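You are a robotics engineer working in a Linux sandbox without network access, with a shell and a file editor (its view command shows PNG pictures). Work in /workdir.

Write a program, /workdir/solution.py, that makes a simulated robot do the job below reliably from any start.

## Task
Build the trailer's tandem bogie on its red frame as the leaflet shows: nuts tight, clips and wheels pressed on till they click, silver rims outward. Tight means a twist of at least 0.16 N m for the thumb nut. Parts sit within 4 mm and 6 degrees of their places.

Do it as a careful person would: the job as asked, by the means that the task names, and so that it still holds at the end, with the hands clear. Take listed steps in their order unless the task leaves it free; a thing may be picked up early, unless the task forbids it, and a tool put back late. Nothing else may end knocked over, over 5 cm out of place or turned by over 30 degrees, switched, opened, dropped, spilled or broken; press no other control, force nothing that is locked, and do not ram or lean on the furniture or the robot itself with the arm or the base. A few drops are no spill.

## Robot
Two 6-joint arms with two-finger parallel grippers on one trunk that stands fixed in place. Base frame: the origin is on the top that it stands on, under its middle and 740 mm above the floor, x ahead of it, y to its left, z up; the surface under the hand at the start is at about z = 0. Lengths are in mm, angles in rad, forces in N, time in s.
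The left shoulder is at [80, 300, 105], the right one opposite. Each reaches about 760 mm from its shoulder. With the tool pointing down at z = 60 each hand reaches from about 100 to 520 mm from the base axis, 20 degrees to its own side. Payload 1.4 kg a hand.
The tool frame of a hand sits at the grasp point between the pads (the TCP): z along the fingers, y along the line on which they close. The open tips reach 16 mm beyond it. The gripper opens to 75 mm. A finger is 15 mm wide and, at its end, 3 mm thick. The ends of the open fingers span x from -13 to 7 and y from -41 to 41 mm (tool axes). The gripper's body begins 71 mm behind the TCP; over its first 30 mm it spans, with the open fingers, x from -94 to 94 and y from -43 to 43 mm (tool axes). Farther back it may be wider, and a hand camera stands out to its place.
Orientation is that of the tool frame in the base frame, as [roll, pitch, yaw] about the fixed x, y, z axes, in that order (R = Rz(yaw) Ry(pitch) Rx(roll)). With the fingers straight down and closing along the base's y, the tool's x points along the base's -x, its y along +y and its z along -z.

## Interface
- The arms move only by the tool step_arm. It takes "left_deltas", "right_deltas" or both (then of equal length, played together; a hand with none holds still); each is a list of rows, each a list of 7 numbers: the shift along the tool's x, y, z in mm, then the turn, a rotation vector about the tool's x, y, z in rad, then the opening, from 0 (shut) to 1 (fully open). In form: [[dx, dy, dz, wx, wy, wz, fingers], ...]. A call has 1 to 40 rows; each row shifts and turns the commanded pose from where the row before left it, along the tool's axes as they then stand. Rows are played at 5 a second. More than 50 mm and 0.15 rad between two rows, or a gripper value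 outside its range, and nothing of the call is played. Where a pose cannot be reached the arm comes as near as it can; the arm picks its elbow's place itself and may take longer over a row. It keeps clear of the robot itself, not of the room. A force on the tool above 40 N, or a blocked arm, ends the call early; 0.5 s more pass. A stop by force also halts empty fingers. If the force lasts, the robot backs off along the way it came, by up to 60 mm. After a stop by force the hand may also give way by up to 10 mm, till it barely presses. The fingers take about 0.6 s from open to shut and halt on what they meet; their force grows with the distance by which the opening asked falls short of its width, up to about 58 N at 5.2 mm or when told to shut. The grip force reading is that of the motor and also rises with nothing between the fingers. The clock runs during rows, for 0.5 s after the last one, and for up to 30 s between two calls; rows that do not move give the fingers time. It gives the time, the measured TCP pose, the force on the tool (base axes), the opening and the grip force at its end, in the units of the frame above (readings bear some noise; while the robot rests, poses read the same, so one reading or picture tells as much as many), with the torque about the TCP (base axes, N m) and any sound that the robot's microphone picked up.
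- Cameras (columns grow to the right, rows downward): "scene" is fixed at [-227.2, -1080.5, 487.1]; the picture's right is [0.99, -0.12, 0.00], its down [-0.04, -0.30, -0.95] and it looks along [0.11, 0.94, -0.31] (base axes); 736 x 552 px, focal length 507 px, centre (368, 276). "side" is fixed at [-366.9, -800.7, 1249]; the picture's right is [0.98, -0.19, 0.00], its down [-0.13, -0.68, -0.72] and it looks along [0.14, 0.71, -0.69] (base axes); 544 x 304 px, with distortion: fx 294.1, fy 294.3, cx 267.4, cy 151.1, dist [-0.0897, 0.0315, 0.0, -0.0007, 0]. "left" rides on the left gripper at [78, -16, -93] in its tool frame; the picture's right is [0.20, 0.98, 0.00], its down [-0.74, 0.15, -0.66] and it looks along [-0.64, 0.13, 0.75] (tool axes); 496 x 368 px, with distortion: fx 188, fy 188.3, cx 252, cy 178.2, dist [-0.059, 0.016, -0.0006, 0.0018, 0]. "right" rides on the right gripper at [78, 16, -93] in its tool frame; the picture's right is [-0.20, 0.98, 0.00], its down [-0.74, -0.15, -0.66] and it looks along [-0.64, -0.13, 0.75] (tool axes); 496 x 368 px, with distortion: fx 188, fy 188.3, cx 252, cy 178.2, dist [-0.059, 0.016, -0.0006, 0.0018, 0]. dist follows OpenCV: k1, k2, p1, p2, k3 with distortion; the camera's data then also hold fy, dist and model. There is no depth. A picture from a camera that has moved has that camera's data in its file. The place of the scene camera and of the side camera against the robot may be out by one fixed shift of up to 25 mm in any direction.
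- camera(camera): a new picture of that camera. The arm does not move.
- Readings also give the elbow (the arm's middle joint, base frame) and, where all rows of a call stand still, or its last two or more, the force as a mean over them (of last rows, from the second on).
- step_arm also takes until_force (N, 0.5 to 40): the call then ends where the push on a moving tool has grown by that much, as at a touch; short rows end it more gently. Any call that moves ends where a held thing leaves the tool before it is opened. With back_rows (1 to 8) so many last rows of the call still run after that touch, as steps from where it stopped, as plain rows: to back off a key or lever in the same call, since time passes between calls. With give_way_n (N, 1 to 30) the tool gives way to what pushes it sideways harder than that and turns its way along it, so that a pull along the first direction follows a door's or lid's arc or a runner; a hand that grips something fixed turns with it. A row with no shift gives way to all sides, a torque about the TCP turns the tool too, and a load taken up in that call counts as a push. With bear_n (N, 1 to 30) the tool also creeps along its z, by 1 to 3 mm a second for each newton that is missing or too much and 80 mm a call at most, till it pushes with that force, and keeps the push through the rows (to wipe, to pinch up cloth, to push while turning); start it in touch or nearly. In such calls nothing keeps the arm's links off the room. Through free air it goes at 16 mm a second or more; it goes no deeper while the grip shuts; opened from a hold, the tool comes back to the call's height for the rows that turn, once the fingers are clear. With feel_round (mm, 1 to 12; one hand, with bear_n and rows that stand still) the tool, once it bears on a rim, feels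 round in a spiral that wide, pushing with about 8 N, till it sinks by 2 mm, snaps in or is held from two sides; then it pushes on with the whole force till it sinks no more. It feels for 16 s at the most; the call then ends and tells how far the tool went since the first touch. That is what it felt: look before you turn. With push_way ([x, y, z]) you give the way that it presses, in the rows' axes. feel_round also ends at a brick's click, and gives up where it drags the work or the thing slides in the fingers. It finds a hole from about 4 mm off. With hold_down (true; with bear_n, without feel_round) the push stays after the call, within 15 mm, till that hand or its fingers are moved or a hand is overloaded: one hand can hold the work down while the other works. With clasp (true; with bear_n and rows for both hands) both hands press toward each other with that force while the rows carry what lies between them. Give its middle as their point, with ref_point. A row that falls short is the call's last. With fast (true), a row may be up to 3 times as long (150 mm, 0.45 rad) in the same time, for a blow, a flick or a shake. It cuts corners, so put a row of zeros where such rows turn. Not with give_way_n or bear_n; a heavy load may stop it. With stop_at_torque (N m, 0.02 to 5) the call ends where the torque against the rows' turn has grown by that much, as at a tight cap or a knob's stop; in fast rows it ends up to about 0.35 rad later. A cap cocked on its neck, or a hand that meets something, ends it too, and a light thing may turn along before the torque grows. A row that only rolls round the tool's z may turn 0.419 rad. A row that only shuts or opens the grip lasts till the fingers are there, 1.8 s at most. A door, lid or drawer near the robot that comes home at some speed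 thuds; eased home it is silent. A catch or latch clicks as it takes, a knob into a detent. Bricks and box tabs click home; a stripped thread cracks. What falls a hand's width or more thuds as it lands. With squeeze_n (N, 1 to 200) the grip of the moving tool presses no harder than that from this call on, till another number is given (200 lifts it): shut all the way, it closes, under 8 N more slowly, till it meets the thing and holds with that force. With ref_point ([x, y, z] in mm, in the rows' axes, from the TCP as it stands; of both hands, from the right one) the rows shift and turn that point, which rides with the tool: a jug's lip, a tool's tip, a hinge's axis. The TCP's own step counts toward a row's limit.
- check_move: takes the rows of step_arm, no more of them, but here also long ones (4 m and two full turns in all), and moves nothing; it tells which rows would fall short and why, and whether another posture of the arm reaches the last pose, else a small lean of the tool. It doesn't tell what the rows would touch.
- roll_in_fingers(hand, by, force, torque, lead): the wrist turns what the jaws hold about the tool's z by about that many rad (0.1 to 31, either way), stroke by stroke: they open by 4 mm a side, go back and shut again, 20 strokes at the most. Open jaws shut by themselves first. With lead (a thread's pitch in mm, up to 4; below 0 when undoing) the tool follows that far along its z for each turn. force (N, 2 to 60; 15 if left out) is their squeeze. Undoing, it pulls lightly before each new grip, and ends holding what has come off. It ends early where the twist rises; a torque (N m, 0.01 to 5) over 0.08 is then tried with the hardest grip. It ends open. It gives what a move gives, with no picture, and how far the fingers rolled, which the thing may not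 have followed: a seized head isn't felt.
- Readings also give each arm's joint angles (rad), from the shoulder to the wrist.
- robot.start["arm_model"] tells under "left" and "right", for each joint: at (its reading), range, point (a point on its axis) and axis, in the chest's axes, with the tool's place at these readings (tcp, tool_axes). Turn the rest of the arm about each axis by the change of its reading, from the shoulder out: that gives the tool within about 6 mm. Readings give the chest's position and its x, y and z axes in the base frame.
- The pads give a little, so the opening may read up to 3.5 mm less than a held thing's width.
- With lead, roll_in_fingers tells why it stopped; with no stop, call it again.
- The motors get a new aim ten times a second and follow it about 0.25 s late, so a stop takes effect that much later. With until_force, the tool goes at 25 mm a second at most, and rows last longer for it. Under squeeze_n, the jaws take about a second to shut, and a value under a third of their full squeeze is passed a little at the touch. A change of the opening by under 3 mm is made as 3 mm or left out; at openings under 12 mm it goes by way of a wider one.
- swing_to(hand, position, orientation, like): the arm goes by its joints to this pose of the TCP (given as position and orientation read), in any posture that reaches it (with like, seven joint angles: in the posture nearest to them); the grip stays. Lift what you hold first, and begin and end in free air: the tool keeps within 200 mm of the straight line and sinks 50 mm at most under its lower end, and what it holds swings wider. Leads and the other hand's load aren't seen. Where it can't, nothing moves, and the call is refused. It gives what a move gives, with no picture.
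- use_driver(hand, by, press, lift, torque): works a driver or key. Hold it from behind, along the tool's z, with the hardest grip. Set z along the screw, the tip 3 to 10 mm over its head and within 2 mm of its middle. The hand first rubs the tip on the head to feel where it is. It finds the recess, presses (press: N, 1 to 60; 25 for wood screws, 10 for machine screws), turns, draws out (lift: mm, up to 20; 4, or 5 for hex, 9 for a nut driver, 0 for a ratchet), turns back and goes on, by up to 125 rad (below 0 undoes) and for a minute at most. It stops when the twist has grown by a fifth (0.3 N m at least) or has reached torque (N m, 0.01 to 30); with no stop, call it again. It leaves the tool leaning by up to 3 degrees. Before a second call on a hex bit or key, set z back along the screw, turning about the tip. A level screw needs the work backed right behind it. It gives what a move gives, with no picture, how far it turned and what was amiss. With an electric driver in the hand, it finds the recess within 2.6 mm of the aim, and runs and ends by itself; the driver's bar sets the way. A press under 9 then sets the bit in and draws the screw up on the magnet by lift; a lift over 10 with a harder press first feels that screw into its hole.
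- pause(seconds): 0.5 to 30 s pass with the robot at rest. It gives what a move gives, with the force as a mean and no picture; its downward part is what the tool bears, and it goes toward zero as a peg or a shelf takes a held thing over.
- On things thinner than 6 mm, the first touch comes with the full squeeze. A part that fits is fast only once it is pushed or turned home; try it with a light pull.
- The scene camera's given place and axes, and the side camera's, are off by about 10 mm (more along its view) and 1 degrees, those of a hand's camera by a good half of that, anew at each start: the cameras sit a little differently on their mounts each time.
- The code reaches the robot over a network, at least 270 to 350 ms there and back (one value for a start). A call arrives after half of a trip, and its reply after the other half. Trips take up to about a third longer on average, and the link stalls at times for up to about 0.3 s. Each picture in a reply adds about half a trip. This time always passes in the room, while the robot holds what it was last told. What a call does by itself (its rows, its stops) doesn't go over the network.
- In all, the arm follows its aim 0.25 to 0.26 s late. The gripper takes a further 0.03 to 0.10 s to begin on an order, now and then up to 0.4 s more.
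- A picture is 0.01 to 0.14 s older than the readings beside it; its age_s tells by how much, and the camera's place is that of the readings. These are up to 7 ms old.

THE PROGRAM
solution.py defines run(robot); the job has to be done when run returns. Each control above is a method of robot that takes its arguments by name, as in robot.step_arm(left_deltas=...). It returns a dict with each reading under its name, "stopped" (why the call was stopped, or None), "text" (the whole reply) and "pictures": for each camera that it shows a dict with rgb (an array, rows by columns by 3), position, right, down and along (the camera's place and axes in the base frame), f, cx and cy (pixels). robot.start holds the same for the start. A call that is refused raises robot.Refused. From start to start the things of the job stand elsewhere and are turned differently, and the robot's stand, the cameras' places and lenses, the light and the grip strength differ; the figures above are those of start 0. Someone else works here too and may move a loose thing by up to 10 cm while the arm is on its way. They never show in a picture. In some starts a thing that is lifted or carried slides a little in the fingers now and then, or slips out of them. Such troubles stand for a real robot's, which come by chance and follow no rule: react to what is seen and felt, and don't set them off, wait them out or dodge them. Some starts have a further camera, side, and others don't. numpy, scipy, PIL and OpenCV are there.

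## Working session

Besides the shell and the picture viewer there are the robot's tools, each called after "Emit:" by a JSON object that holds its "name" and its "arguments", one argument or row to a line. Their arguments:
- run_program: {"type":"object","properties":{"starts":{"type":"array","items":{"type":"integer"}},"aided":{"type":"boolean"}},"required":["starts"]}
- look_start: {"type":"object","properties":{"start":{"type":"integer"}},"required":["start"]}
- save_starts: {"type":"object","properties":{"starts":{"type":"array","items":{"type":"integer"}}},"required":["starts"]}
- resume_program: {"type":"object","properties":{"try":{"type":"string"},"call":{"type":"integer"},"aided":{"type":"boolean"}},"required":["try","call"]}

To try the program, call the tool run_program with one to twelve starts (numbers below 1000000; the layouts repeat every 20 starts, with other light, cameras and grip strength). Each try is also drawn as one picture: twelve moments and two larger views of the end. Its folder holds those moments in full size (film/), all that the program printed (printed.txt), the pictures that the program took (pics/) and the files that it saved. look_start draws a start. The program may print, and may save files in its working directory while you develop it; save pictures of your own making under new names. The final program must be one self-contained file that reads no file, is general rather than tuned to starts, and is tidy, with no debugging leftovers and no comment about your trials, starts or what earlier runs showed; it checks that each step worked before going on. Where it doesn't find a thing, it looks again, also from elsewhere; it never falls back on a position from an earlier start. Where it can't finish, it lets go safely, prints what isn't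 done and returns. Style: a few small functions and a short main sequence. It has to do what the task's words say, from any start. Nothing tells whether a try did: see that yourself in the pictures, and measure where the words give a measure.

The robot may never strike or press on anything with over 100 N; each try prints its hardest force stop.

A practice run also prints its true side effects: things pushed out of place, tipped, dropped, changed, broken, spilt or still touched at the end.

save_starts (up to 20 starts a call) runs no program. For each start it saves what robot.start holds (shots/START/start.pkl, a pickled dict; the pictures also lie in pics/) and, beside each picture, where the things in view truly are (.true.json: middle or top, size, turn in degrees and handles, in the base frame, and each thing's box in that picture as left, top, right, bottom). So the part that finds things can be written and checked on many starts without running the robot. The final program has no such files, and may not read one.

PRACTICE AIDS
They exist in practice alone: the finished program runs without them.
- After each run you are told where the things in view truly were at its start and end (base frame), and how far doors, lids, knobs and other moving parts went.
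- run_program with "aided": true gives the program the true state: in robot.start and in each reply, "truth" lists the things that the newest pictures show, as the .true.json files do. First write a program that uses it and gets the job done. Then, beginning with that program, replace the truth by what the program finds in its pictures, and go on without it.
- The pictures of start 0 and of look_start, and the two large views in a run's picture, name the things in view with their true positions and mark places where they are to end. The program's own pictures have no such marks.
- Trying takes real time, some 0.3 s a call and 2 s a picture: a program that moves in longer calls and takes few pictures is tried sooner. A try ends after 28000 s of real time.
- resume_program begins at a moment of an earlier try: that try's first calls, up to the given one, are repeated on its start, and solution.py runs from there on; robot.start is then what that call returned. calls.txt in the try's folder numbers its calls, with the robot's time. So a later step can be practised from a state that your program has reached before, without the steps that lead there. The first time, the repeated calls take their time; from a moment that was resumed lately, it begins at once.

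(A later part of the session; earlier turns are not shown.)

```bash
cd /workdir; cat src/g_motion.py; cat dev/lg.sh; cat dev/tr.py | head -40
```

```text
# ---------------------------------------------------------------- moving

class Trouble(Exception):
    """A step didn't work."""


class NoRoom(Trouble):
    """The hand can't get to where it is needed."""


STIFFNESS = np.array([80, 80, 80, 10, 10, 10]) * 1000
PLAY = np.array([.25, .72, .6, .5, .47, .36]) * DEG
PARKED = np.array([[60, -300, 0], [40, -230, 360]])
POLE = (0 * Z, np.array([-84, 0, 400]), 43), (0 * Z, 42 * Z, 78)
HAND_CORNERS = np.array([(x, y * s, z) for x, y, z in ((-77, 44, -68), (-2, 51, -76), (0, 43, 0), (-44, 0, -172))
                         for s in (-1, 1)])
RISES = np.array([0, 2, 6, 12, 20, 30, 45, 60, 80, 100, 125])


def subdivided(path):
    """The joint angles along a path, near enough to one another for a row each."""
    out = [path[:1]]
    for a, b in zip(path, path[1:]):
        poses = forward(np.linspace(a, b, 9))
        steps = 8 * untwist(inv(poses[:-1]) @ poses[1:])
        rows = max(length(steps[:, :3]).max() / 35, length(steps[:, 3:]).max() / .14, abs(b - a).max() / .14)
        out.append(np.linspace(a, b, int(rows) + 2)[1:])
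    return np.concatenate(out)


class Arm(Mechanism):
    """One arm of the robot. Friction leaves each joint behind its aim, so the aim leads by the joint's play."""

    def __init__(self, robot, side):
        super().__init__(side)
        self.robot, self.fingers, self.sounds, self.play = robot, WIDEST, "", PLAY
        self.part = self.held = self.taken = self.grasp = self.popped = None
        self.note(robot.start)
        self.aim = self.read

    @property
    def pose(self):
        return self.tool(self.q)

    def note(self, reply):
        self.read, self.q = self.read_joints(reply)
        self.opening, self.force, self.torque = (reply[f"{self.side}_{key}"] for key in ("opening", "force", "wrist_torque"))
        self.listen(reply)

    def listen(self, reply):
        """Gathers the sounds; a pop that isn't from pulling at a clip is noted with the hand's place."""
        heard = str(reply.get("heard", ""))
        self.sounds += heard
        if "pop" in heard and not (self.part and self.part.kind is CLIP):
            self.popped = place(self.pose)

    def command(self, aims, **options):
        """Takes the motors' aim through these joint angles."""
        aims = np.clip(aims, LOWER + .015, UPPER - .015)
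        poses = forward(subdivided(np.array([self.aim, *aims])))
        rows = np.c_[untwist(inv(poses[:-1]) @ poses[1:]), np.full(len(poses) - 1, self.fingers / WIDEST)]
        for k in range(0, len(rows), 40):
            try:
                reply = self.robot.step_arm(**{self.side + "_deltas": rows[k:k + 40].tolist()}, **options)
            except self.robot.Refused as refusal:
                raise Trouble(refusal)
            self.note(reply)
            if reply["stopped"] or "out of reach" in reply["text"] or "now the measured" in reply["text"]:
                self.aim_here(reply)
                raise Trouble(reply["stopped"] or "the arm fell short")
        self.aim = aims[-1]

    def aim_here(self, reply):
        """After a stop the motors' aim isn't known, so it is set to where the arm stands."""
        self.aim = self.read
        position, orientation, like = (reply[f"{self.side}_{key}"] for key in ("position", "orientation", "joint angles"))
        with suppress(self.robot.Refused):
            self.note(self.robot.swing_to(hand=self.side, position=position, orientation=orientation, like=like))
        log("resync", difference(forward(self.read), forward(self.aim))[:3], leeway(self.read) / DEG)  #D

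    def follow(self, path, **options):
        """Takes the joints through these angles, and learns their play from those that end on the move."""
        lead, aims = self.aim - self.read, []
        for before, q in zip([self.q, *path], path):
            way = np.sign(q - before)
            sag = lead - lead.clip(-1.3 * self.play, 1.3 * self.play)
            moving = sag + way * np.maximum(way * (lead - sag), .75 * self.play)
            lead = np.where(abs(q - before) > .07 * DEG, moving, sag + .7 * (lead - sag))
            aims.append(q + self.read - self.q + lead)
        self.command(aims, **options)
        play = (way * (self.aim - self.read)).clip(0, 3 * PLAY)
        self.play = self.play + .08 * (play - self.play) * (way * (self.q - before) > .6 * DEG)
        log("play", self.side, (self.play / DEG).round(2).tolist(), np.where(way * (self.q - before) > .6 * DEG, way * (self.aim - self.read) / DEG, np.nan).round(2).tolist(), way, level=4)  #D

    def relax(self):
        """Stops pressing."""
        self.command(np.linspace(self.aim, self.read, 4)[1:])

    def grip(self, opening, squeeze=200):
        self.fingers = min(opening, WIDEST)
        self.command([self.aim], squeeze_n=squeeze)

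    def look(self):
        reply = self.robot.camera(camera=self.side)
        self.listen(reply)
        keep_picture(self, reply)  #D
        return View(self, reply["pictures"][self.side], self.q, self.opening)

    def solved(self, T):
        q = self.joints(T)
        if (leeway(q) < 0).any():
            raise Trouble("a pose is out of reach")
        return q

    def settle(self, T, within=.8, tries=6):
        """Corrects till the pads are where a tool pose puts them."""
        for _ in range(tries):
            miss = difference(self.pose @ shift(PAD), T @ shift(PAD))
            if length(miss[:3]) < within and length(miss[3:]) < within * DEG:
                break
            self.follow([self.solved(T)])
        log("settle", _, miss[:3], miss[3:] / DEG, level=2)  #D

    def creep(self, T, way, step):
        """Goes straight along a direction to a tool pose, by small steps till it stalls; returns what is left."""
        left, limit = [np.inf] * 3 + [(place(T) - place(self.pose)) @ way], min(way @ self.force, 0) - 17
        while left[-1] > .7 and left[-1] < left[-4] - 1 and way @ self.force > limit:
            self.follow([self.solved(shift(-way * max(left[-1] - step, 0)) @ T)])
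            left.append((place(T) - place(self.pose)) @ way)
            log("creep", round(left[-1], 1), difference(self.pose, T)[:3] + way * left[-1], self.force, level=3)  #D
        return left[-1]

    def press(self, force, point):
        """Pushes with a point of the tool by a force that grows, stays a while and goes again."""
        rates = place((self.tool(self.q + np.eye(6) * 1e-4) - self.pose) @ shift(point)) * 1e4
        self.command(self.read + np.outer([.2, .4, .55, .7, .8, .9, 1, 1, 1, 1, .7, .4, .15, 0], rates @ force / STIFFNESS))

    def folding(self, q):
        """The cost of the hand's coming near its own arm, the parked one or the camera's pole, or over its shoulder."""
        poses = [self.base @ T for T in chain(q + self.errors[:6])]
        points = apply(poses[-1], np.r_[HAND_CORNERS, [place(self.mount) - 21 * Z]])
        shoulder, elbow = place(poses[1])[..., None, :], place(poses[2])[..., None, :]
        rods = [(shoulder, elbow, 66), (shoulder * [1, 1, 0], shoulder - 35 * Z, 87), (*PARKED * [1, self.sign, 1], 90), *POLE]
        gap = np.min([to_segment(points, a, b) - radius for a, b, radius in rods], 0).min(-1)
        tucked = ramp(q[..., 2], 120 * DEG, 126 * DEG) * ramp(q[..., 3], 72 * DEG, 79 * DEG)
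        outward = place(inv(poses[0]) @ poses[4])[..., 0]
        return ((12 - gap).clip(0) / 4) ** 2 + 8 * tucked + (130 - outward).clip(0)

    def strain(self, tools, rise=30):
        """What it costs to take these tool poses and to rise from them; infinite out of reach."""
        q = self.joints(tools)
        margin = np.minimum(leeway(q), leeway(self.joints(shift(rise * Z) @ tools)))
        cost = 4 * ramp(margin, 18 * DEG, 3 * DEG) ** 2 + 6 * (1 + tools[..., 2, 2]) + self.folding(q)
        return np.where(margin > 3 * DEG, cost + 4 * ramp(-self.sign * tools[..., 1, 3], 60, 260), np.inf)

    def extent(self):
        """Points on the hand and on what it holds, in the tool frame."""
        load = [apply(self.held, self.part.kind.shape.skin(150)[0])] if self.part else []
        return np.concatenate([finger_points(max(self.opening, self.fingers))[::2], BODY_POINTS, *load]).astype(np.float32)

    def riser(self, room, T):
        """The joint angles straight up from a tool pose, till the hand is clear or the arm reaches no higher."""
        needed = 20 - above(room.wide, apply(T, self.extent())).min()
        q = self.joints(shift(RISES[:np.searchsorted(RISES, needed) + 1, None] * Z) @ T)
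        return q[np.cumprod(leeway(q) > 2 * DEG) > 0]

    def route(self, room, end):
        """A way by the joints, bent upward as far as the room asks."""
        bends = -abs(RNG.standard_normal((48, 2, 6))) * [0, 1, 1, 1, 0, 0] * np.linspace(0, .5, 48)[:, None, None]
        corners = np.linspace(self.q, end, 7)[[0, 1, 5, 6]] + np.pad(bends, ((0, 0), (1, 1), (0, 0)))
        corners[:, 1:3] = corners[:, 1:3].clip(LOWER + .06, UPPER - .06)
        q = np.concatenate([np.linspace(corners[:, k], corners[:, k + 1], n, axis=1) for k, n in enumerate((9, 26, 9))], 1)
        lack = (20 - above(room.wide, apply(self.tool(q).astype(np.float32), self.extent())).min(-1)).clip(0)
        trouble = lack + self.folding(q)
        cost = trouble.mean(1) + trouble.max(1) / 4 + abs(np.diff(corners, axis=1)).sum((1, 2)) / 2
        log("route", cost.argmin(), lack[cost.argmin()].max().round(), level=2 if lack[cost.argmin()].max() < 15 else 1)  #D
        return corners[cost.argmin(), 1:]

    def rise(self, room):
        path = self.riser(room, self.pose)[1:]
        if len(path):
            self.follow(path)

    def travel(self, room, T, opening=None):
        """Goes straight up, over everything, and straight down to a tool pose."""
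        self.solved(T)
        self.rise(room)
        self.fingers = self.fingers if opening is None else min(opening, WIDEST)
        down = np.r_[[self.joints(T)], self.riser(room, T)[1:]][::-1]
        self.follow([*self.route(room, down[0]), down[0], *down])
#!/bin/sh
# lg.sh run start from to [level2]
awk -v a=$3 -v b=$4 -v l=${5:-1} '{n=$1; gsub(/[^0-9]/,"",n); d=gsub(/\./,".",$1); if (n+0>=a && n+0<=b && d<l) print}' /workdir/runs/$1_start$2/log.txt | grep -v " frame 0\.[5678]\|checkpoint\|TEXT head pan, tilt: [^|]*$\|TEXT stops so far[^|]*$\|TEXT head pan, tilt: [^|]*| stops so far[^|]*$" | sed 's/  */ /g; s/\[ /[/g; s/; the commanded pose is now the measured one//' | cut -c1-${W:-190}
from runlab import *
run=sys.argv[1]; P=pics(run); last=None
for c in P:
    if int(sys.argv[2])<=c<=int(sys.argv[3]):
        d=pickle.load(open(P[c],'rb'))
        out=sorted((t['centre'],t['yaw'],t['tilt']) for t in d['truth'] or [] if sys.argv[4] in t['name'])
        if out!=last: print(c,d['side'],'held' if d['held'] else '',round(d['opening']),out)
        last=out
```

```bash
cd /workdir/dev; W=170 ./lg.sh 045 47 1540 1700 | grep -v " route\|cheapest" | cut -c1-190 | head -90
```

```text
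[1551] choose clip [[8.8, 4.3], [60.0, 60.0]] stops 0 [0. 6.] 0 3
[1559] inspect clip left (279.6,120.4,5.6 yaw -180 z [0.0, 0.0, 1.0]) 0.78 [-0.4 -0.3 -1.9]
[1559] choose clip [[8.7, 4.3], [60.0, 60.0]] stops 0 [0. 6.] 0 3
[1563] hover clip 0.78 [0.1 -0.4 -0.2] [0. 0.1 -0.3] (280.6,120.4,18.6 yaw -180 z [-0.0, -0.0, -1.0])
[1568] gripped 0.5 23.1 [0.2 0. 0.5]
[1568] drop inf 16.3 (280.0,120.0,7.5 yaw 0 z [0.0, 0.0, 1.0]) 0.0
[1571] load 0.73 [-0.4 -0.1 1.5] [0. 0.8 -0.1] 23.1
[1582] choose clip [[8.7, 4.3], [60.0, 60.0]] stops 0 [0. 6.] 0 3
[1589] inspect clip left (281.8,117.6,5.2 yaw 176 z [0.0, 0.0, 1.0]) 0.76 [-1.3 -0.7 -2.3]
[1589] choose clip [[8.7, 4.3], [60.0, 60.0]] stops 0 [0. 6.] 0 3
[1594] hover clip 0.78 [-0. -0.7 -0.2] [0.1 0.1 0.4] (282.8,117.5,18.2 yaw 176 z [-0.0, -0.0, -1.0])
[1600] gripped -0.6 23.1 [0.3 0. -0.6]
[1600] drop inf 16.3 (280.0,120.0,7.5 yaw 0 z [0.0, 0.0, 1.0]) 0.0
[1603] load 0.74 [-0.6 -0.1 -0.1] [0. -3.2 -0.1] 23.1
[1614] choose clip [[8.7, 4.3], [60.0, 60.0]] stops 0 [0. 6.] 0 3
[1622] inspect clip left (284.1,117.4,5.9 yaw 165 z [-0.0, -0.0, 1.0]) 0.76 [1.2 -1.7 -1.6]
[1622] choose clip [[13.3, 16.4], [60.0, 60.0]] stops 0 [0. 6.] 0 0
[1632] inspect clip right (284.3,114.6,6.6 yaw 167 z [0.0, 0.0, 1.0]) 0.74 [0.2 -2.7 0.7]
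[1632] choose clip [[11.5, 15.2], [60.0, 60.0]] stops 0 [0. 6.] 0 0
[1637] hover clip 0.78 [-0.2 -0. 0. ] [0.1 0.1 -1.2] (285.4,114.4,19.6 yaw -13 z [-0.17, 0.04, -0.98])
[1643] gripped -0.7 23.3 [-0.9 0. -0.6]
[1648] load 0.63 [0.8 0.1 0.2] [0.1 -3.1 -0. ] 23.3
[1663] led in clip 0 0 1.2 [0.3 -0.3 1.2] [1.6, 2.0, 6.0] (324.5,-45.5,72.0 yaw -91 z [-0.0, 0.12, -0.99])
[1678] press 22 [0.5 0.5 3.2] [-3.5, -3.4, 1.4]
[1679] TEXT heard: snap
[1679] pressed [0.3 0.2 2.4] snap
[1681] SEATED clip 0 (0.81, [0.0, -0.0, -0.0]) (0.48, [-0.0, -1.0, 5.0])
[1681] choose clip [[60.0]] stops 720 [0.] 0 3
[1681] slanted inf Grip(width=np.float64(29.0), mounts=False, slant=np.float64(-0.7853981633974483))
[1688] inspect clip left (221.5,29.9,59.7 yaw 86 z [0.0, -0.0, 1.0]) 0.71 [-0.3 -0.1 0.4]
[1688] choose clip [[60.0]] stops 720 [0.] 0 3
[1688] slanted inf Grip(width=np.float64(29.0), mounts=False, slant=np.float64(-0.7853981633974483))
[1688] TROUBLE the clip isn't where it was
[1697] searched clip []
[1697] TROUBLE no clip is to be seen
```

```bash
cd /workdir/dev; W=170 ./lg.sh 045 47 560 800 | grep -v " route\|cheapest" | cut -c1-170 | head -70; python tr.py 045_start47 670 800 clip | cut -c1-250
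```

```text
[565] load 0.57 [-0. -0.1 -0.1] [0.1 0. 0.2] 9.4
[575] led in axle 1 0 -0.0 [0.8 -0.1 -0. ] [1.7, 1.8, -0.5] (220.2,-10.8,68.4 yaw -90 z [-0.0, 0.17, -0.99])
[579] SEATED axle 1 (0.53, [0.0, -1.0, -0.0]) (0.35, [-0.0, -0.0, 6.0])
[579] choose axle [[0.2]] stops 0 [0.] 0 0
[583] inspect axle right (277.5,-302.3,17.9 yaw 126 z [0.81, 0.59, -0.01]) 0.72 [-0.1 -1. 1.8]
[583] choose axle [[0.2]] stops 0 [0.] 0 0
[585] hover axle 0.0 [-0. -0.1 -0.1] [-0. 0.1 -0.2] (276.7,-302.9,29.9 yaw -144 z [0.14, 0.1, -0.99])
[585] TROUBLE the axle has moved
[586] choose axle [[2.0]] stops 0 [0.] 0 0
[590] inspect axle right (221.2,-301.6,20.3 yaw -94 z [-0.99, 0.06, 0.09]) 0.38 [-56.3 0.7 2.3]
[590] TROUBLE the axle isn't where it was
[599] searched axle [('(210.7,-299.3,18.1 yaw -95 z [-1.0, 0.09, -0.0])', np.float64(0.68))]
[599] choose axle [[4.9]] stops 0 [0.] 0 0
[603] inspect axle right (209.9,-298.9,18.6 yaw -95 z [-1.0, 0.09, -0.0]) 0.69 [-0.8 0.4 0.5]
[603] choose axle [[5.0]] stops 0 [0.] 0 0
[606] hover axle 0.59 [0.2 -0.3 -0.1] [-0.1 -0.2 0.1] (210.9,-299.0,30.6 yaw 175 z [0.0, -0.0, -1.0])
[612] gripped -0.4 9.4 [-0.3 0. -0.4]
[618] load 0.51 [-3. 0.3 3.2] [0.1 0.2 0.2] 9.4
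[622] load 0.58 [0.1 0.1 -0.6] [0.2 0.4 0.3] 9.4
[634] led in axle 0 0 -1.0 [0.4 0.4 -1. ] [-0.9, -1.2, 0.1] (325.7,-14.2,71.5 yaw -90 z [-0.0, 0.01, -1.0])
[638] SEATED axle 0 (0.56, [-0.0, -0.0, 1.0]) (0.47, [-1.0, -1.0, 6.0])
[638] choose clip [[9.8, 9.0, 7.8, 4.9], [60.0, 11.4, 60.0, 60.0], [60.0, 60.0, 60.0, 60.0], [9.8, 9.0, 7.6, 4.6]] stops 0 [0. 0. 0. 0.] 3 3
[645] inspect clip left (435.4,369.7,6.5 yaw -50 z [0.01, -0.0, 1.0]) 0.78 [-0.4 1.1 0.2]
[645] choose clip [[9.5, 8.7, 7.5, 4.6], [60.0, 11.7, 60.0, 60.0], [60.0, 60.0, 60.0, 60.0], [9.5, 8.7, 7.3, 4.3]] stops 0 [0. 0. 0. 0.] 3 3
[647] hover clip 0.85 [0.2 0.1 -0.1] [0. 0. -0.5] (436.2,368.9,19.5 yaw 130 z [-0.01, 0.0, -1.0])
[652] gripped -0.4 23.1 [-0.4 0. -0.4]
[659] load 0.71 [0.7 -0.2 -0.9] [0. -4. -0.1] 23.1
[671] led in clip 3 0 8.0 [-0.5 0.5 8. ] [-0.3, -2.8, 9.2] (221.2,26.9,72.0 yaw 89 z [-0.0, 0.06, -1.0])
[685] led in clip 3 2.2 8.1 [-1.1 0.8 8.1] [-0.3, -0.9, 8.6] (221.2,26.9,72.0 yaw 89 z [-0.0, 0.06, -1.0])
[696] led in clip 3 -2.2 -0.7 [0.5 -0.6 -0.7] [0.2, -0.3, 2.9] (221.2,26.9,72.0 yaw 89 z [-0.0, 0.06, -1.0])
[709] press 22 [-0.4 0.5 0.5] [-0.9, 1.5, -1.1]
[710] press 28 [-0.5 0.4 0.6] [-0.1, 0.7, 1.3]
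[711] press 33 [-0.2 0.6 0.6] [0.1, -1.1, 0.9]
[712] press 37 [-0. 0.7 0.6] [0.7, 0.3, 2.1]
[713] press 44 [0. 0.8 0.7] [0.4, -1.5, 2.1]
[714] pressed [0.1 0.8 0.7] 
[714] TROUBLE the clip isn't fast
[716] choose clip [[8.7, 9.5, 4.6, 3.6], [60.0, 12.0, 60.0, 60.0], [60.0, 60.0, 60.0, 60.0], [12.3, 10.9, 5.7, 1.8]] stops 0 [0. 0. 0. 0.] 3 3
[722] inspect clip left (221.8,30.0,59.3 yaw -91 z [0.0, -0.0, 1.0]) 0.77 [0.5 3.6 -0.7]
[722] choose clip [[8.7, 9.5, 4.6, 3.6], [60.0, 12.0, 60.0, 60.0], [60.0, 60.0, 60.0, 60.0], [60.0, 60.0, 12.4, 8.5]] stops 0 [0. 0. 0. 6.] 0 2
[728] inspect clip left (513.0,325.5,7.0 yaw 25 z [0.0, 0.0, 1.0]) 0.69 [-0.5 1.4 1.3]
[728] choose clip [[8.7, 9.5, 4.6, 3.6], [60.0, 12.0, 60.0, 60.0], [60.0, 60.0, 60.0, 60.0], [60.0, 60.0, 12.4, 8.5]] stops 0 [0. 0. 0. 6.] 0 2
[732] hover clip 0.77 [0.4 0.3 -0.1] [0.1 0.1 1.3] (512.0,325.1,20.0 yaw -155 z [0.16, 0.07, -0.98])
[739] gripped -0.9 23.3 [-0.7 0. 0.7]
[744] load 0.73 [-0. -0.2 0.4] [-0. -4.7 -0. ] 23.3
[755] led in clip 2 0 0.3 [-0.2 -0. 0.3] [-1.1, -0.5, 4.8] (326.0,26.6,73.7 yaw 89 z [-0.0, -0.1, -1.0])
[773] press 22 [-0.4 -0.7 1.7] [-2.3, 2.8, 1.6]
[774] press 28 [-0.5 -0.2 2.2] [-0.3, 1.5, 0.5]
[775] TEXT heard: snap
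[775] pressed [-0.5 -0.3 1.3] snap
[777] SEATED clip 2 (0.84, [-0.0, 0.0, 0.0]) (0.52, [-0.0, -0.0, 5.0])
[777] choose clip [[60.0, 11.9, 60.0], [60.0, 60.0, 60.0], [60.0, 60.0, 60.0]] stops 0 [0. 0. 6.] 0 1
[786] inspect clip right (279.5,-126.9,6.9 yaw -18 z [0.0, 0.0, 1.0]) 0.7 [0.7 1.1 1.7]
[786] choose clip [[60.0, 11.6, 60.0], [60.0, 60.0, 60.0], [60.0, 60.0, 60.0]] stops 0 [0. 0. 6.] 0 1
[790] hover clip 0.72 [-1.5 -0.7 -0.3] [-0.1 -0.1 -0.2] (282.5,-127.8,19.5 yaw 162 z [-0.17, 0.05, -0.98])
[795] gripped 0.4 23.1 [0. 0. 0.5]
[800] load 0.7 [-1. 0. -0.1] [0. -1.6 0. ] 23.1
701 left  0 [([227.0, 22.0, 60.0], -93.0, 0), ([280.0, -134.0, 7.0], -20.0, 0)]
720 left  75 [([227.0, 22.0, 60.0], -93.0, 0), ([485.0, 154.0, 7.0], 147.0, 0), ([530.0, 306.0, 7.0], -157.0, 0)]
724 left  75 [([280.0, -134.0, 7.0], -20.0, 0), ([530.0, 306.0, 7.0], -157.0, 0)]
726 left  75 [([280.0, -134.0, 7.0], -20.0, 0), ([485.0, 154.0, 7.0], 147.0, 0), ([530.0, 306.0, 7.0], -157.0, 0)]
728 left  75 [([280.0, -134.0, 7.0], -20.0, 0), ([530.0, 306.0, 7.0], -157.0, 0)]
744 left held 23 [([227.0, 22.0, 60.0], -93.0, 0), ([280.0, -134.0, 7.0], -20.0, 0), ([331.0, 14.0, 80.0], 87.0, 0)]
760 left  0 [([227.0, 22.0, 60.0], -93.0, 0), ([280.0, -134.0, 7.0], -20.0, 0), ([331.0, 15.0, 62.0], 86.0, 0)]
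777 left  0 [([227.0, 22.0, 60.0], -93.0, 0), ([280.0, -134.0, 7.0], -20.0, 0), ([331.0, 14.0, 60.0], 86.0, 0)]
780 right  75 [([227.0, 22.0, 60.0], -93.0, 0), ([331.0, 14.0, 60.0], 86.0, 0), ([485.0, 154.0, 7.0], 147.0, 0)]
783 right  75 [([227.0, 22.0, 60.0], -93.0, 0), ([280.0, -134.0, 7.0], -20.0, 0), ([331.0, 14.0, 60.0], 86.0, 0)]
800 right held 23 [([227.0, 22.0, 60.0], -93.0, 0), ([331.0, 14.0, 60.0], 86.0, 0), ([485.0, 154.0, 7.0], 147.0, 0)]
```

```bash
cd /workdir/dev; W=200 ./lg.sh 045 47 671 703 4 | grep -v " route\|cheapest\|play" | cut -c1-200 | head -50; python tr.py 045_start47 650 730 frame | cut -c1-200;  python tr.py 045_start47 650 730 axle | cut -c1-200; ls ../runs/045_start47 | grep -v "^[vs][0-9]" 
```

```text
[671].. creep 8.0 [-0.5 0.5 0. ] [-0.3, -2.8, 9.2]
[671] led in clip 3 0 8.0 [-0.5 0.5 8. ] [-0.3, -2.8, 9.2] (221.2,26.9,72.0 yaw 89 z [-0.0, 0.06, -1.0])
[673].. creep 4.7 [-1.3 1.4 -0. ] [-0.8, 2.4, -1.5]
[674].. creep -0.1 [-0.7 -0.1 0. ] [-1.2, 4.8, -2.2]
[680]. settle 5 [-0.7 1.1 -0.9] [0.3 0.1 0.1]
[681].. creep 11.0 [-1.4 0.7 0. ] [0.2, -1.9, 0.7]
[682].. creep 9.1 [-0.9 0.9 0. ] [-0.2, -1.2, 3.5]
[683].. creep 8.9 [-0.7 0.9 0. ] [0.0, -1.9, 5.3]
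[684].. creep 8.6 [-1.1 0.5 0. ] [0.5, -2.7, 8.7]
[685].. creep 8.1 [-1.1 0.8 0. ] [-0.3, -0.9, 8.6]
[685] led in clip 3 2.2 8.1 [-1.1 0.8 8.1] [-0.3, -0.9, 8.6] (221.2,26.9,72.0 yaw 89 z [-0.0, 0.06, -1.0])
[687].. creep 2.4 [-1.8 1.8 -0. ] [-2.9, 6.0, -2.7]
[688].. creep -0.0 [0.5 -1.3 0. ] [-0.9, 4.7, -2.0]
[692]. settle 4 [0. 0.5 -0.2] [-0.1 0. 0.2]
[693].. creep 11.7 [0.4 -0.8 0. ] [0.4, -0.5, 1.8]
[694].. creep 7.6 [0.1 -0.4 0. ] [0.7, -0.9, 1.6]
[695].. creep 3.7 [0.3 0.1 0. ] [-0.8, 1.1, -0.5]
[696].. creep -0.7 [0.5 -0.6 -0. ] [0.2, -0.3, 2.9]
[696] led in clip 3 -2.2 -0.7 [0.5 -0.6 -0.7] [0.2, -0.3, 2.9] (221.2,26.9,72.0 yaw 89 z [-0.0, 0.06, -1.0])
[703]. settle 2 [0.5 0.4 0.3] [-0.1 0. 0.1]
659 left held 23 [([277.0, -17.0, 35.0], -93.0, 0)]
659 left held 23 [([225.0, -16.0, 57.0], -93.0, 0), ([225.0, 17.0, 80.0], -93.0, 1), ([280.0, -134.0, 7.0], -20.0, 0), ([329.0, -21.0, 57.0], -93.0, 90)]
701 left  0 [([225.0, -14.0, 57.0], -93.0, 0), ([227.0, 22.0, 60.0], -93.0, 0), ([280.0, -134.0, 7.0], -20.0, 0), ([329.0, -21.0, 57.0], -93.0, 90)]
720 left  75 [([225.0, -14.0, 57.0], -93.0, 0), ([227.0, 22.0, 60.0], -93.0, 0), ([329.0, -21.0, 57.0], -93.0, 90), ([485.0, 154.0, 7.0], 147.0, 0), ([530.0, 306.0, 7.0], -157.0, 0)]
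724 left  75 [([225.0, -14.0, 57.0], -93.0, 0), ([280.0, -134.0, 7.0], -20.0, 0), ([329.0, -21.0, 57.0], -93.0, 90), ([530.0, 306.0, 7.0], -157.0, 0)]
726 left  75 [([225.0, -14.0, 57.0], -93.0, 0), ([280.0, -134.0, 7.0], -20.0, 0), ([329.0, -21.0, 57.0], -93.0, 90), ([485.0, 154.0, 7.0], 147.0, 0), ([530.0, 306.0, 7.0], -157.0, 0)]
728 left  75 [([225.0, -14.0, 57.0], -93.0, 0), ([280.0, -134.0, 7.0], -20.0, 0), ([329.0, -21.0, 57.0], -93.0, 90), ([530.0, 306.0, 7.0], -157.0, 0)]
calls.txt
film
film.png
log.txt
pics
printed.txt
solution.py
```

```bash
cd /workdir/dev; python runlab.py 045_start47 720:1:3 722:1:3 1686:1:3 1688:1:3 2>&1 | tail -3; cat runlab.py | head -60
```

```text
from lab import *
import os,re
def pics(run):
    fs=sorted(glob.glob(f'/workdir/runs/{run}/v*.pkl'),key=lambda f:int(re.findall(r'v(\d+)\.pkl',f)[0]))
    return {int(re.findall(r'v(\d+)\.pkl',f)[0]):f for f in fs}
def rawpic(f):
    d=pickle.load(open(f,'rb')); d['pic']['rgb']=cv2.imdecode(d['pic']['rgb'],1); return d
def view(run,call):
    d=rawpic(pics(run)[call]); a=Mechanism(d['side']); a.adjust(d['errors']); a.mount=d['mount']; a.wood=list(d['wood'])
    v=View(a,d['pic'],d['q'],d['opening']); v.d=d; K={k.name:k for k in KINDS}
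    v.things=[] if d['state'] is None else [(FRAME,d['state'][0])]+[(K[n].shape,T) for n,T,_ in d['state'][1]]
    v.load=[(K[d['held'][0]].shape,a.tool(v.q)@d['held'][1])] if d['held'] else []
    return v
def view2(run,c):
    v=view(run,c); f=f'/workdir/runs/{run}/cal2.pkl'
    if os.path.exists(f):
        old=v.pose; e,m=pickle.load(open(f,'rb'))[0][v.arm.side=='right']; v.arm.adjust(e); v.arm.mount=m; v.develop()
        v.things=[(s,v.pose@inv(old)@T) for s,T in v.things]
    return v
def rsurvey(run):
    D=[rawpic(f) for f in list(pics(run).values())[:2*len(SURVEY)]]; arms={s:Mechanism(s) for s in('left','right')}; A=list(arms.values())
    V=[View(arms[d['side']],d['pic'],d['q'],d['opening']) for d in D]; f=f'/workdir/runs/{run}/cal.pkl'
    if not os.path.exists(f):
        F=calibrate(A,V); pickle.dump(([(a.errors,a.mount) for a in A],F),open(f,'wb'))
    cal,F=pickle.load(open(f,'rb'))
    for a,(e,m) in zip(A,cal): a.adjust(e); a.mount=m
    for v in V: v.develop()
    truth=[]
    for d in D:
        for t in d['truth'] or []:
            if not any(t['name']==u['name'] and length(np.array(t['centre'])-u['centre'])<3 for u in truth): truth.append(t)
    return A,V,F,truth
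if __name__=='__main__':
    run=[r for r in sorted(os.listdir('/workdir/runs')) if r.startswith(sys.argv[1])][0]; ims=[]; P=pics(run)
    for a in sys.argv[2:]:
        c=min(P,key=lambda k:abs(k-int(a.split(':')[0]))); v=view(run,c)
        im=draw(v,[] if ':n' in a else v.things+v.load,sc=2 if ':z' in a else 1,roi=(272,204,272,190) if ':z' in a else None,gam=.7)
        cv2.putText(im,str(c),(5,15),0,.5,(0,255,255)); ims.append(im)
    sheet(ims,2 if len(ims)<5 else 3)
```

```bash
cd /workdir/dev; python runlab.py 045_start47 720:n:z 722:n:z 1686:n:z 1688:n:z 777:n:z 1681:n:z 2>&1 | tail -3; grep -n "CLIP = \|^CLIP\|AXLE = \|def clip\|def axle" -A8 ../src/b_shapes.py | head -70
```

```text
126:def axle_shape():
127-    solids = [(box((-4.8, 4.8), (-4.8, 4.8), (-43, 43)), DARK)]
128-    for s in (-1, 1):
129-        solids += [(lathe((7, 43 * s), (16, 46 * s), (16, 59 * s)), LIGHT),
130-                   (lathe((3, 59 * s), (3, 86 * s), sides=12), GREY)]
131-    return Shape(*solids)
132-
133-
134:def clip_shape():
135-    legs = [(box((-7, 7), (9 * s, 12 * s), (-7.5, 4.5)), ORANGE) for s in (-1, 1)]
136-    return Shape((box((-7, 7), (-12, 12), (4.5, 7.5)), ORANGE), *legs)
137-
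138-
139-def wheel_shape(*offsets):
140-    solids = [(lathe((32, -13), (40.6, -12.3), (43, -10), (43, 10), (40.6, 12.3), (32, 13), sides=40), DARK)]
141-    for s in (-1, 1):
142-        solids += [(lathe((21, 12 * s), (21, 13.3 * s)), ANY), (lathe((4, 12 * s), (4, 13.6 * s), sides=16), DARK)]
--
217:AXLE = Kind("axle", axle_shape(), DARK, [((0, 0, 0), X, 10)],
218-            [shift([0, y, AXLE_HEIGHT]) @ turn(Z, np.pi / 2) @ ON_Y for y in AXLES], [ON_Y], [FLIP], 4, 21, (4, 4))
219:CLIP = Kind("clip", clip_shape(), ORANGE, [((0, 0, 1), Y, 24), ((0, 0, 1), X, 14)],
220-            [shift([x, y, 60]) for x in RAILS for y in AXLES], (SAME, ON_X, ON_Y, FLIP), [], 2, 19, (4, 6))
221-WHEEL = Kind("wheel", wheel_shape(0), DARK, [((0, 25, 0), Z, 26)],
222-             [shift([72 * s, y, AXLE_HEIGHT]) @ turn(Z, s * np.pi / 2) @ ON_Y for s in (-1, 1) for y in AXLES],
223-             (ON_Y, SAME), [], 18, 40, (4, 8))
224-SPRING.usable[4:] &= SPRING.grips[4:, :, 2, 2] < .3
225-WHEEL.usable &= WHEEL.grips[..., 1, 2] < -.8
226-KINDS = SPRING, WASHER, NUT, AXLE, CLIP, WHEEL
227-CRADLE, CRADLED, CRADLE_FLOOR = Shape((box((-22, 22), (-40, 40), (0, 22)), ANY)), (-28.7, 28.7), 7
```

View /workdir/dev/v.png

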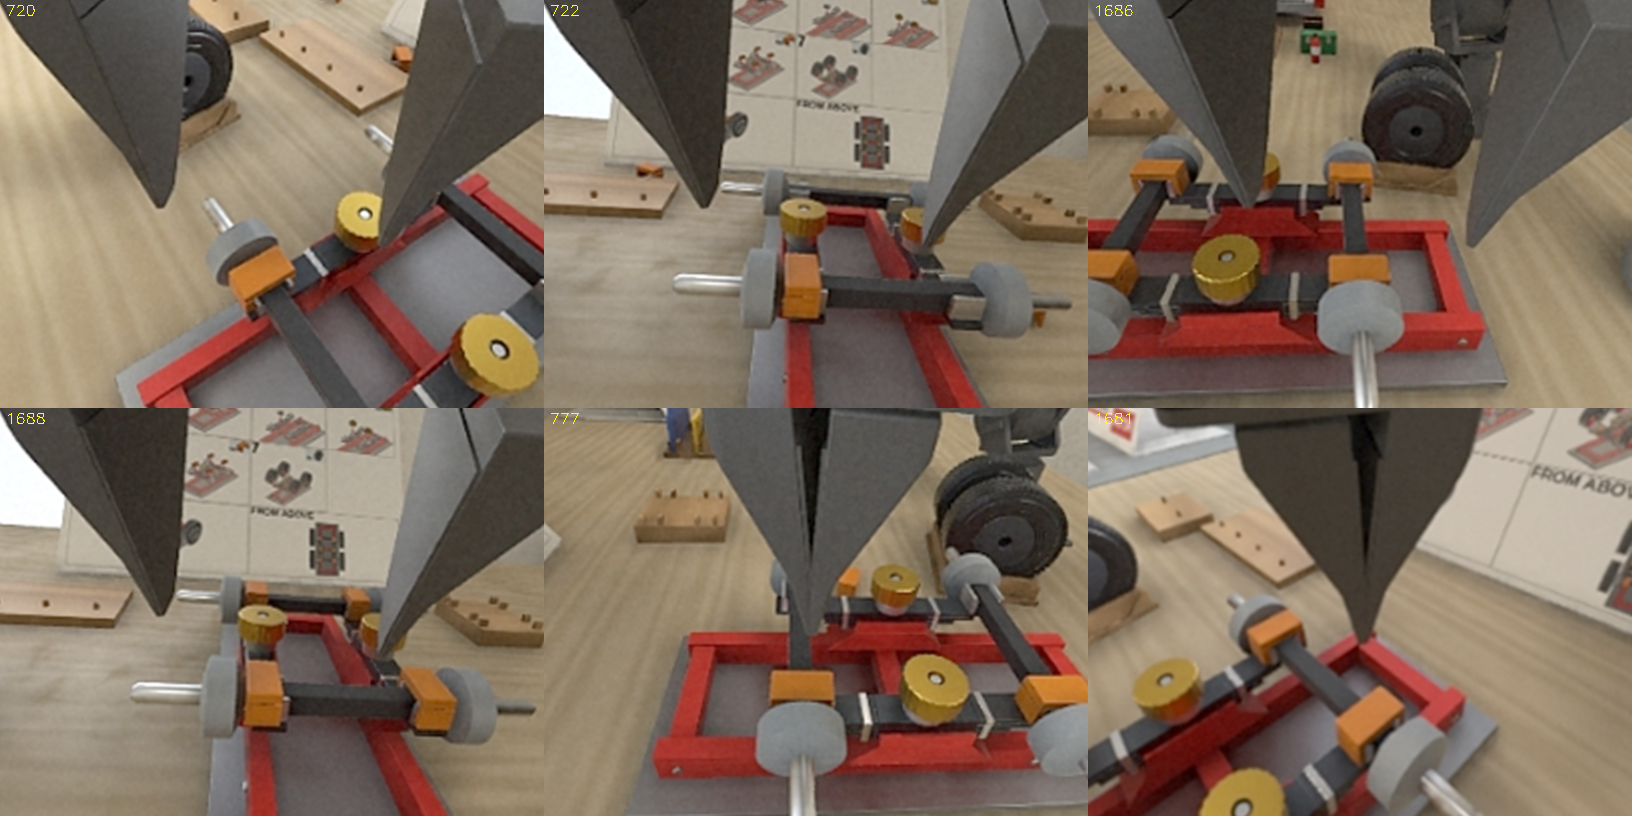

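```bash
cd /workdir/dev; W=170 ./lg.sh 045 44 860 935 | grep -v " route\|cheapest" | cut -c1-170 | head -40; echo ...; W=170 ./lg.sh 045 44 1100 1345 | grep -v " route\|cheapest" | cut -c1-170 | head -50
```

```text
[863] led in clip 1 0 1.8 [1.3 -0.7 1.8] [0.0, 1.8, 9.8] (259.0,-163.5,71.1 yaw -64 z [0.1, -0.21, -0.97])
[880] press 22 [0.4 0.1 2.6] [-1.1, -1.1, 10.4]
[881] TEXT heard: snap
[881] pressed [0.5 -0.6 2.9] snap
[883] SEATED clip 1 (0.81, [0.0, 1.0, -0.0]) (0.53, [-0.0, -1.0, 5.0])
[883] choose wheel [[0.2, 0.1, 60.0, 15.9], [0.2, 0.1, 60.0, 15.9], [3.2, 3.2, 2.5, 2.7], [60.0, 60.0, 2.5, 2.7]] stops 0 [0. 6. 0. 0.] 0 0
[887] inspect wheel right (344.2,-289.4,45.8 yaw 153 z [0.36, 0.72, -0.59]) 0.39 [3.6 -9.6 -4.2]
[887] TROUBLE the wheel isn't where it was
[889] choose wheel [[0.2, 0.1, 60.0, 15.9], [3.2, 3.2, 2.5, 2.7], [60.0, 60.0, 2.5, 2.7]] stops 0 [0. 0. 0. 0.] 0 1
[894] inspect wheel right (338.4,-337.8,50.5 yaw -2 z [-0.03, -1.0, 0.0]) 0.51 [-0.4 -0.6 0.5]
[894] shine 0.36 0.7 (338.4,-337.8,50.5 yaw -2 z [-0.03, -1.0, 0.0])
[894] choose wheel [[0.2, 0.1, 60.0, 15.9], [3.2, 3.2, 2.5, 2.7], [60.0, 60.0, 2.5, 2.7]] stops 0 [0. 0. 0. 0.] 0 1
[896] hover wheel 0.62 [0.3 -0.1 -0.1] [1.4 -0. 1.1] (330.9,-337.4,86.0 yaw 178 z [-0.0, -0.0, -1.0])
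[903] gripped 0.2 25.7 [0.2 0. 0.1]
[910] TEXT stopped in row 1 (right hand): the force on the tool passed its limit at 43 N (the readings are from after the stop)
[911] resync [-0.8 0.5 0.4] 19.51
[911] TROUBLE stopped in row 1 (right hand): the force on the tool passed its limit at 43 N (the readings are from after the stop)
[921] load 0.3 [0.7 0.2 -1.4] [-0.1 0.4 0.2] 25.7
[921] frame 0.44 [-5.5 -4.2 -1.4] [-0.1 0.3 0. ]
[930] sought [np.float64(0.57), np.float64(0.57), np.float64(0.57), np.float64(0.57)] [0.5 -1.1 1.2] [-0.6 0.1 -0.5]
[930] TROUBLE the frame may have moved
...
[1104] gripped 0.1 25.7 [0.4 0. 0. ]
[1108] load 0.46 [-0.2 0.5 -0.1] [0.5 0.4 0. ] 25.4
[1133] led in wheel 3 0 -0.2 [-0.4 -0.5 0.6] [-2.7, 5.6, -1.9] (210.7,-73.2,91.9 yaw -155 z [-0.15, -0.07, -0.99])
[1150] TROUBLE the fingers met something
[1167] TEXT heard: snap
[1167] pinched 25 55.4 snap
[1170] SEATED wheel 3 (0.41, [-0.0, -1.0, 2.0]) (0.16, [-3.0, 6.0, 1.0])
[1179] shine 0.0 0 (616.6,32.6,33.4 yaw -85 z [0.04, 0.42, 0.91])
[1179] searched wheel [('(616.6,32.6,33.4 yaw -85 z [0.04, 0.42, 0.91])', np.float64(0.41))]
[1185] inspect wheel left (599.5,20.2,46.9 yaw -54 z [-0.81, -0.59, 0.0]) 0.34 [-17. -12.4 13.5]
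[1185] TROUBLE the wheel isn't where it was
[1234] shine 0.74 0 (374.5,-199.7,16.6 yaw -99 z [-0.0, 0.0, 1.0])
[1234] searched wheel [('(374.5,-199.7,16.6 yaw -99 z [-0.0, 0.0, 1.0])', np.float64(0.47))]
[1239] inspect wheel right (373.6,-200.2,18.5 yaw -106 z [-0.0, 0.0, 1.0]) 0.32 [-0.9 -0.6 1.9]
[1239] TROUBLE the wheel isn't where it was
[1289] searched wheel []
[1289] TROUBLE no wheel is to be seen
[1338] shine 0.56 0 (375.5,-200.3,13.4 yaw -101 z [-0.0, 0.0, 1.0])
[1338] searched wheel [('(375.5,-200.3,13.4 yaw -101 z [-0.0, 0.0, 1.0])', np.float64(0.41))]
[1343] inspect wheel right (378.4,-206.5,13.1 yaw -92 z [0.0, -0.0, 1.0]) 0.31 [2.9 -6.2 -0.3]
[1343] TROUBLE the wheel isn't where it was
```

```bash
cd /workdir/dev; python tr.py 045_start44 860 1200 wheel | cut -c1-220 | head -40; grep "found wheel\|site\|dragged" ../runs/045_start44/log.txt | cut -c1-160
```

```text
868 right  0 [([239.0, 156.0, 50.0], -91.0, 90), ([239.0, 214.0, 50.0], -91.0, 90), ([349.0, -335.0, 50.0], -91.0, 90), ([350.0, -277.0, 50.0], -91.0, 90)]
887 right  75 [([239.0, 156.0, 50.0], -91.0, 90), ([239.0, 214.0, 50.0], -91.0, 90), ([349.0, -335.0, 50.0], -91.0, 90), ([350.0, -306.0, 11.0], -91.0, 0), ([350.0, -277.0, 50.0], -91.0, 90)]
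891 right  75 [([239.0, 156.0, 50.0], -91.0, 90), ([239.0, 214.0, 50.0], -91.0, 90), ([349.0, -335.0, 50.0], -91.0, 90), ([350.0, -277.0, 50.0], -91.0, 90)]
894 right  75 [([239.0, 156.0, 50.0], -91.0, 90), ([239.0, 214.0, 50.0], -91.0, 90), ([349.0, -335.0, 50.0], -91.0, 90), ([350.0, -306.0, 11.0], -91.0, 0), ([350.0, -277.0, 50.0], -91.0, 90)]
896 right  40 [([239.0, 156.0, 50.0], -91.0, 90), ([239.0, 214.0, 50.0], -91.0, 90), ([349.0, -335.0, 50.0], -91.0, 90), ([350.0, -277.0, 50.0], -91.0, 90)]
921 right held 26 [([239.0, 156.0, 50.0], -91.0, 90), ([239.0, 214.0, 50.0], -91.0, 90), ([315.0, -230.0, 67.0], 22.0, 89), ([368.0, -203.0, 18.0], -82.0, 7)]
924 right held 25 [([239.0, 156.0, 50.0], -91.0, 90), ([239.0, 214.0, 50.0], -91.0, 90), ([256.0, -101.0, 111.0], -9.0, 88), ([370.0, -202.0, 17.0], -82.0, 6)]
927 right held 25 [([239.0, 156.0, 50.0], -91.0, 90), ([239.0, 214.0, 50.0], -91.0, 90), ([299.0, -154.0, 113.0], 88.0, 89), ([370.0, -202.0, 17.0], -82.0, 6)]
930 right held 25 [([239.0, 156.0, 50.0], -91.0, 90), ([239.0, 214.0, 50.0], -91.0, 90), ([261.0, -103.0, 110.0], -14.0, 91), ([370.0, -202.0, 17.0], -82.0, 6)]
940 right held 25 [([239.0, 156.0, 50.0], -91.0, 90), ([239.0, 214.0, 50.0], -91.0, 90), ([303.0, -235.0, 55.0], 11.0, 90), ([370.0, -202.0, 18.0], -81.0, 7)]
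993 right  75 [([239.0, 156.0, 50.0], -91.0, 90), ([239.0, 214.0, 50.0], -91.0, 90), ([288.0, -200.0, 56.0], 33.0, 90), ([384.0, -197.0, 17.0], -80.0, 5)]
1005 right  75 [([239.0, 156.0, 50.0], -91.0, 90), ([239.0, 214.0, 50.0], -91.0, 90), ([286.0, -197.0, 57.0], -154.0, 90), ([384.0, -197.0, 17.0], -80.0, 5)]
1010 left  75 [([239.0, 156.0, 50.0], -91.0, 90), ([239.0, 185.0, 11.0], -90.0, 0), ([239.0, 214.0, 50.0], -91.0, 90), ([286.0, -197.0, 57.0], -154.0, 90), ([384.0, -197.0, 17.0], -80.0, 5)]
1014 left  40 [([239.0, 156.0, 50.0], -91.0, 90), ([239.0, 214.0, 50.0], -91.0, 90), ([286.0, -197.0, 57.0], -154.0, 90), ([384.0, -197.0, 17.0], -80.0, 5)]
1026 left held 25 [([239.0, 214.0, 50.0], 101.0, 90), ([286.0, -197.0, 57.0], -154.0, 90), ([297.0, 9.0, 56.0], -153.0, 90), ([384.0, -197.0, 17.0], -80.0, 5)]
1071 left  75 [([239.0, 214.0, 50.0], 101.0, 90), ([286.0, -197.0, 57.0], -154.0, 90), ([317.0, -24.0, 57.0], -153.0, 90), ([384.0, -197.0, 17.0], -80.0, 5)]
1086 left  75 [([239.0, 214.0, 50.0], 101.0, 90), ([286.0, -197.0, 57.0], -154.0, 90), ([318.0, -26.0, 57.0], -153.0, 90), ([384.0, -197.0, 17.0], -80.0, 5)]
1089 left  75 [([239.0, 185.0, 11.0], -90.0, 0), ([239.0, 214.0, 50.0], 101.0, 90), ([286.0, -197.0, 57.0], -154.0, 90), ([318.0, -26.0, 57.0], -153.0, 90), ([384.0, -197.0, 17.0], -80.0, 5)]
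1108 left held 25 [([208.0, -32.0, 57.0], 26.0, 90), ([286.0, -197.0, 57.0], -154.0, 90), ([318.0, -26.0, 57.0], -153.0, 90), ([384.0, -197.0, 17.0], -80.0, 5)]
1139 right  75 [([225.0, -69.0, 57.0], 25.0, 90), ([287.0, -201.0, 57.0], -155.0, 90), ([318.0, -26.0, 57.0], -153.0, 90), ([384.0, -197.0, 17.0], -80.0, 5)]
1170 right  75 [([225.0, -71.0, 57.0], 26.0, 90), ([288.0, -201.0, 57.0], -154.0, 90), ([318.0, -26.0, 57.0], -153.0, 90), ([384.0, -197.0, 17.0], -80.0, 5)]
1189 left  0 [([225.0, -71.0, 57.0], 26.0, 90), ([239.0, 185.0, 11.0], -90.0, 0), ([288.0, -201.0, 57.0], -154.0, 90), ([318.0, -26.0, 57.0], -153.0, 90), ([384.0, -197.0, 17.0], -80.0, 5)]
1191 left  0 [([225.0, -71.0, 57.0], 26.0, 90), ([288.0, -201.0, 57.0], -154.0, 90), ([318.0, -26.0, 57.0], -153.0, 90), ([384.0, -197.0, 17.0], -80.0, 5)]
1193 left  0 [([225.0, -71.0, 57.0], 26.0, 90), ([239.0, 185.0, 11.0], -90.0, 0), ([288.0, -201.0, 57.0], -154.0, 90), ([318.0, -26.0, 57.0], -153.0, 90), ([384.0, -197.0, 17.0], -80.0, 5)]
1195 left  0 [([225.0, -71.0, 57.0], 26.0, 90), ([288.0, -201.0, 57.0], -154.0, 90), ([318.0, -26.0, 57.0], -153.0, 90), ([384.0, -197.0, 17.0], -80.0, 5)]
1199 left  0 [([225.0, -71.0, 57.0], 26.0, 90), ([239.0, 185.0, 11.0], -90.0, 0), ([288.0, -201.0, 57.0], -154.0, 90), ([318.0, -26.0, 57.0], -153.0, 90), ([384.0, -197.0, 17.0], -80.0, 5)]
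[47] found wheel (340.6,-279.9,50.0 yaw -2 z [-0.03, -1.0, 0.0]) 0.68 1.81
[47] found wheel (338.8,-337.2,50.0 yaw -2 z [-0.03, -1.0, 0.0]) 0.68 0.7
[47] found wheel (231.7,156.2,50.0 yaw -180 z [-0.01, 1.0, -0.0]) 0.67 3.56
[47] found wheel (231.2,213.6,50.0 yaw -180 z [-0.01, 1.0, -0.0]) 0.67 1.1
[47] site 14.0 10.7 [-4. 24.  0.]
[78] dragged -1.6 11.9 [-1.0, -0.4, 0.9] [-2.4 -2.3  0.6] [-1.1  0.1 -0.3]
```

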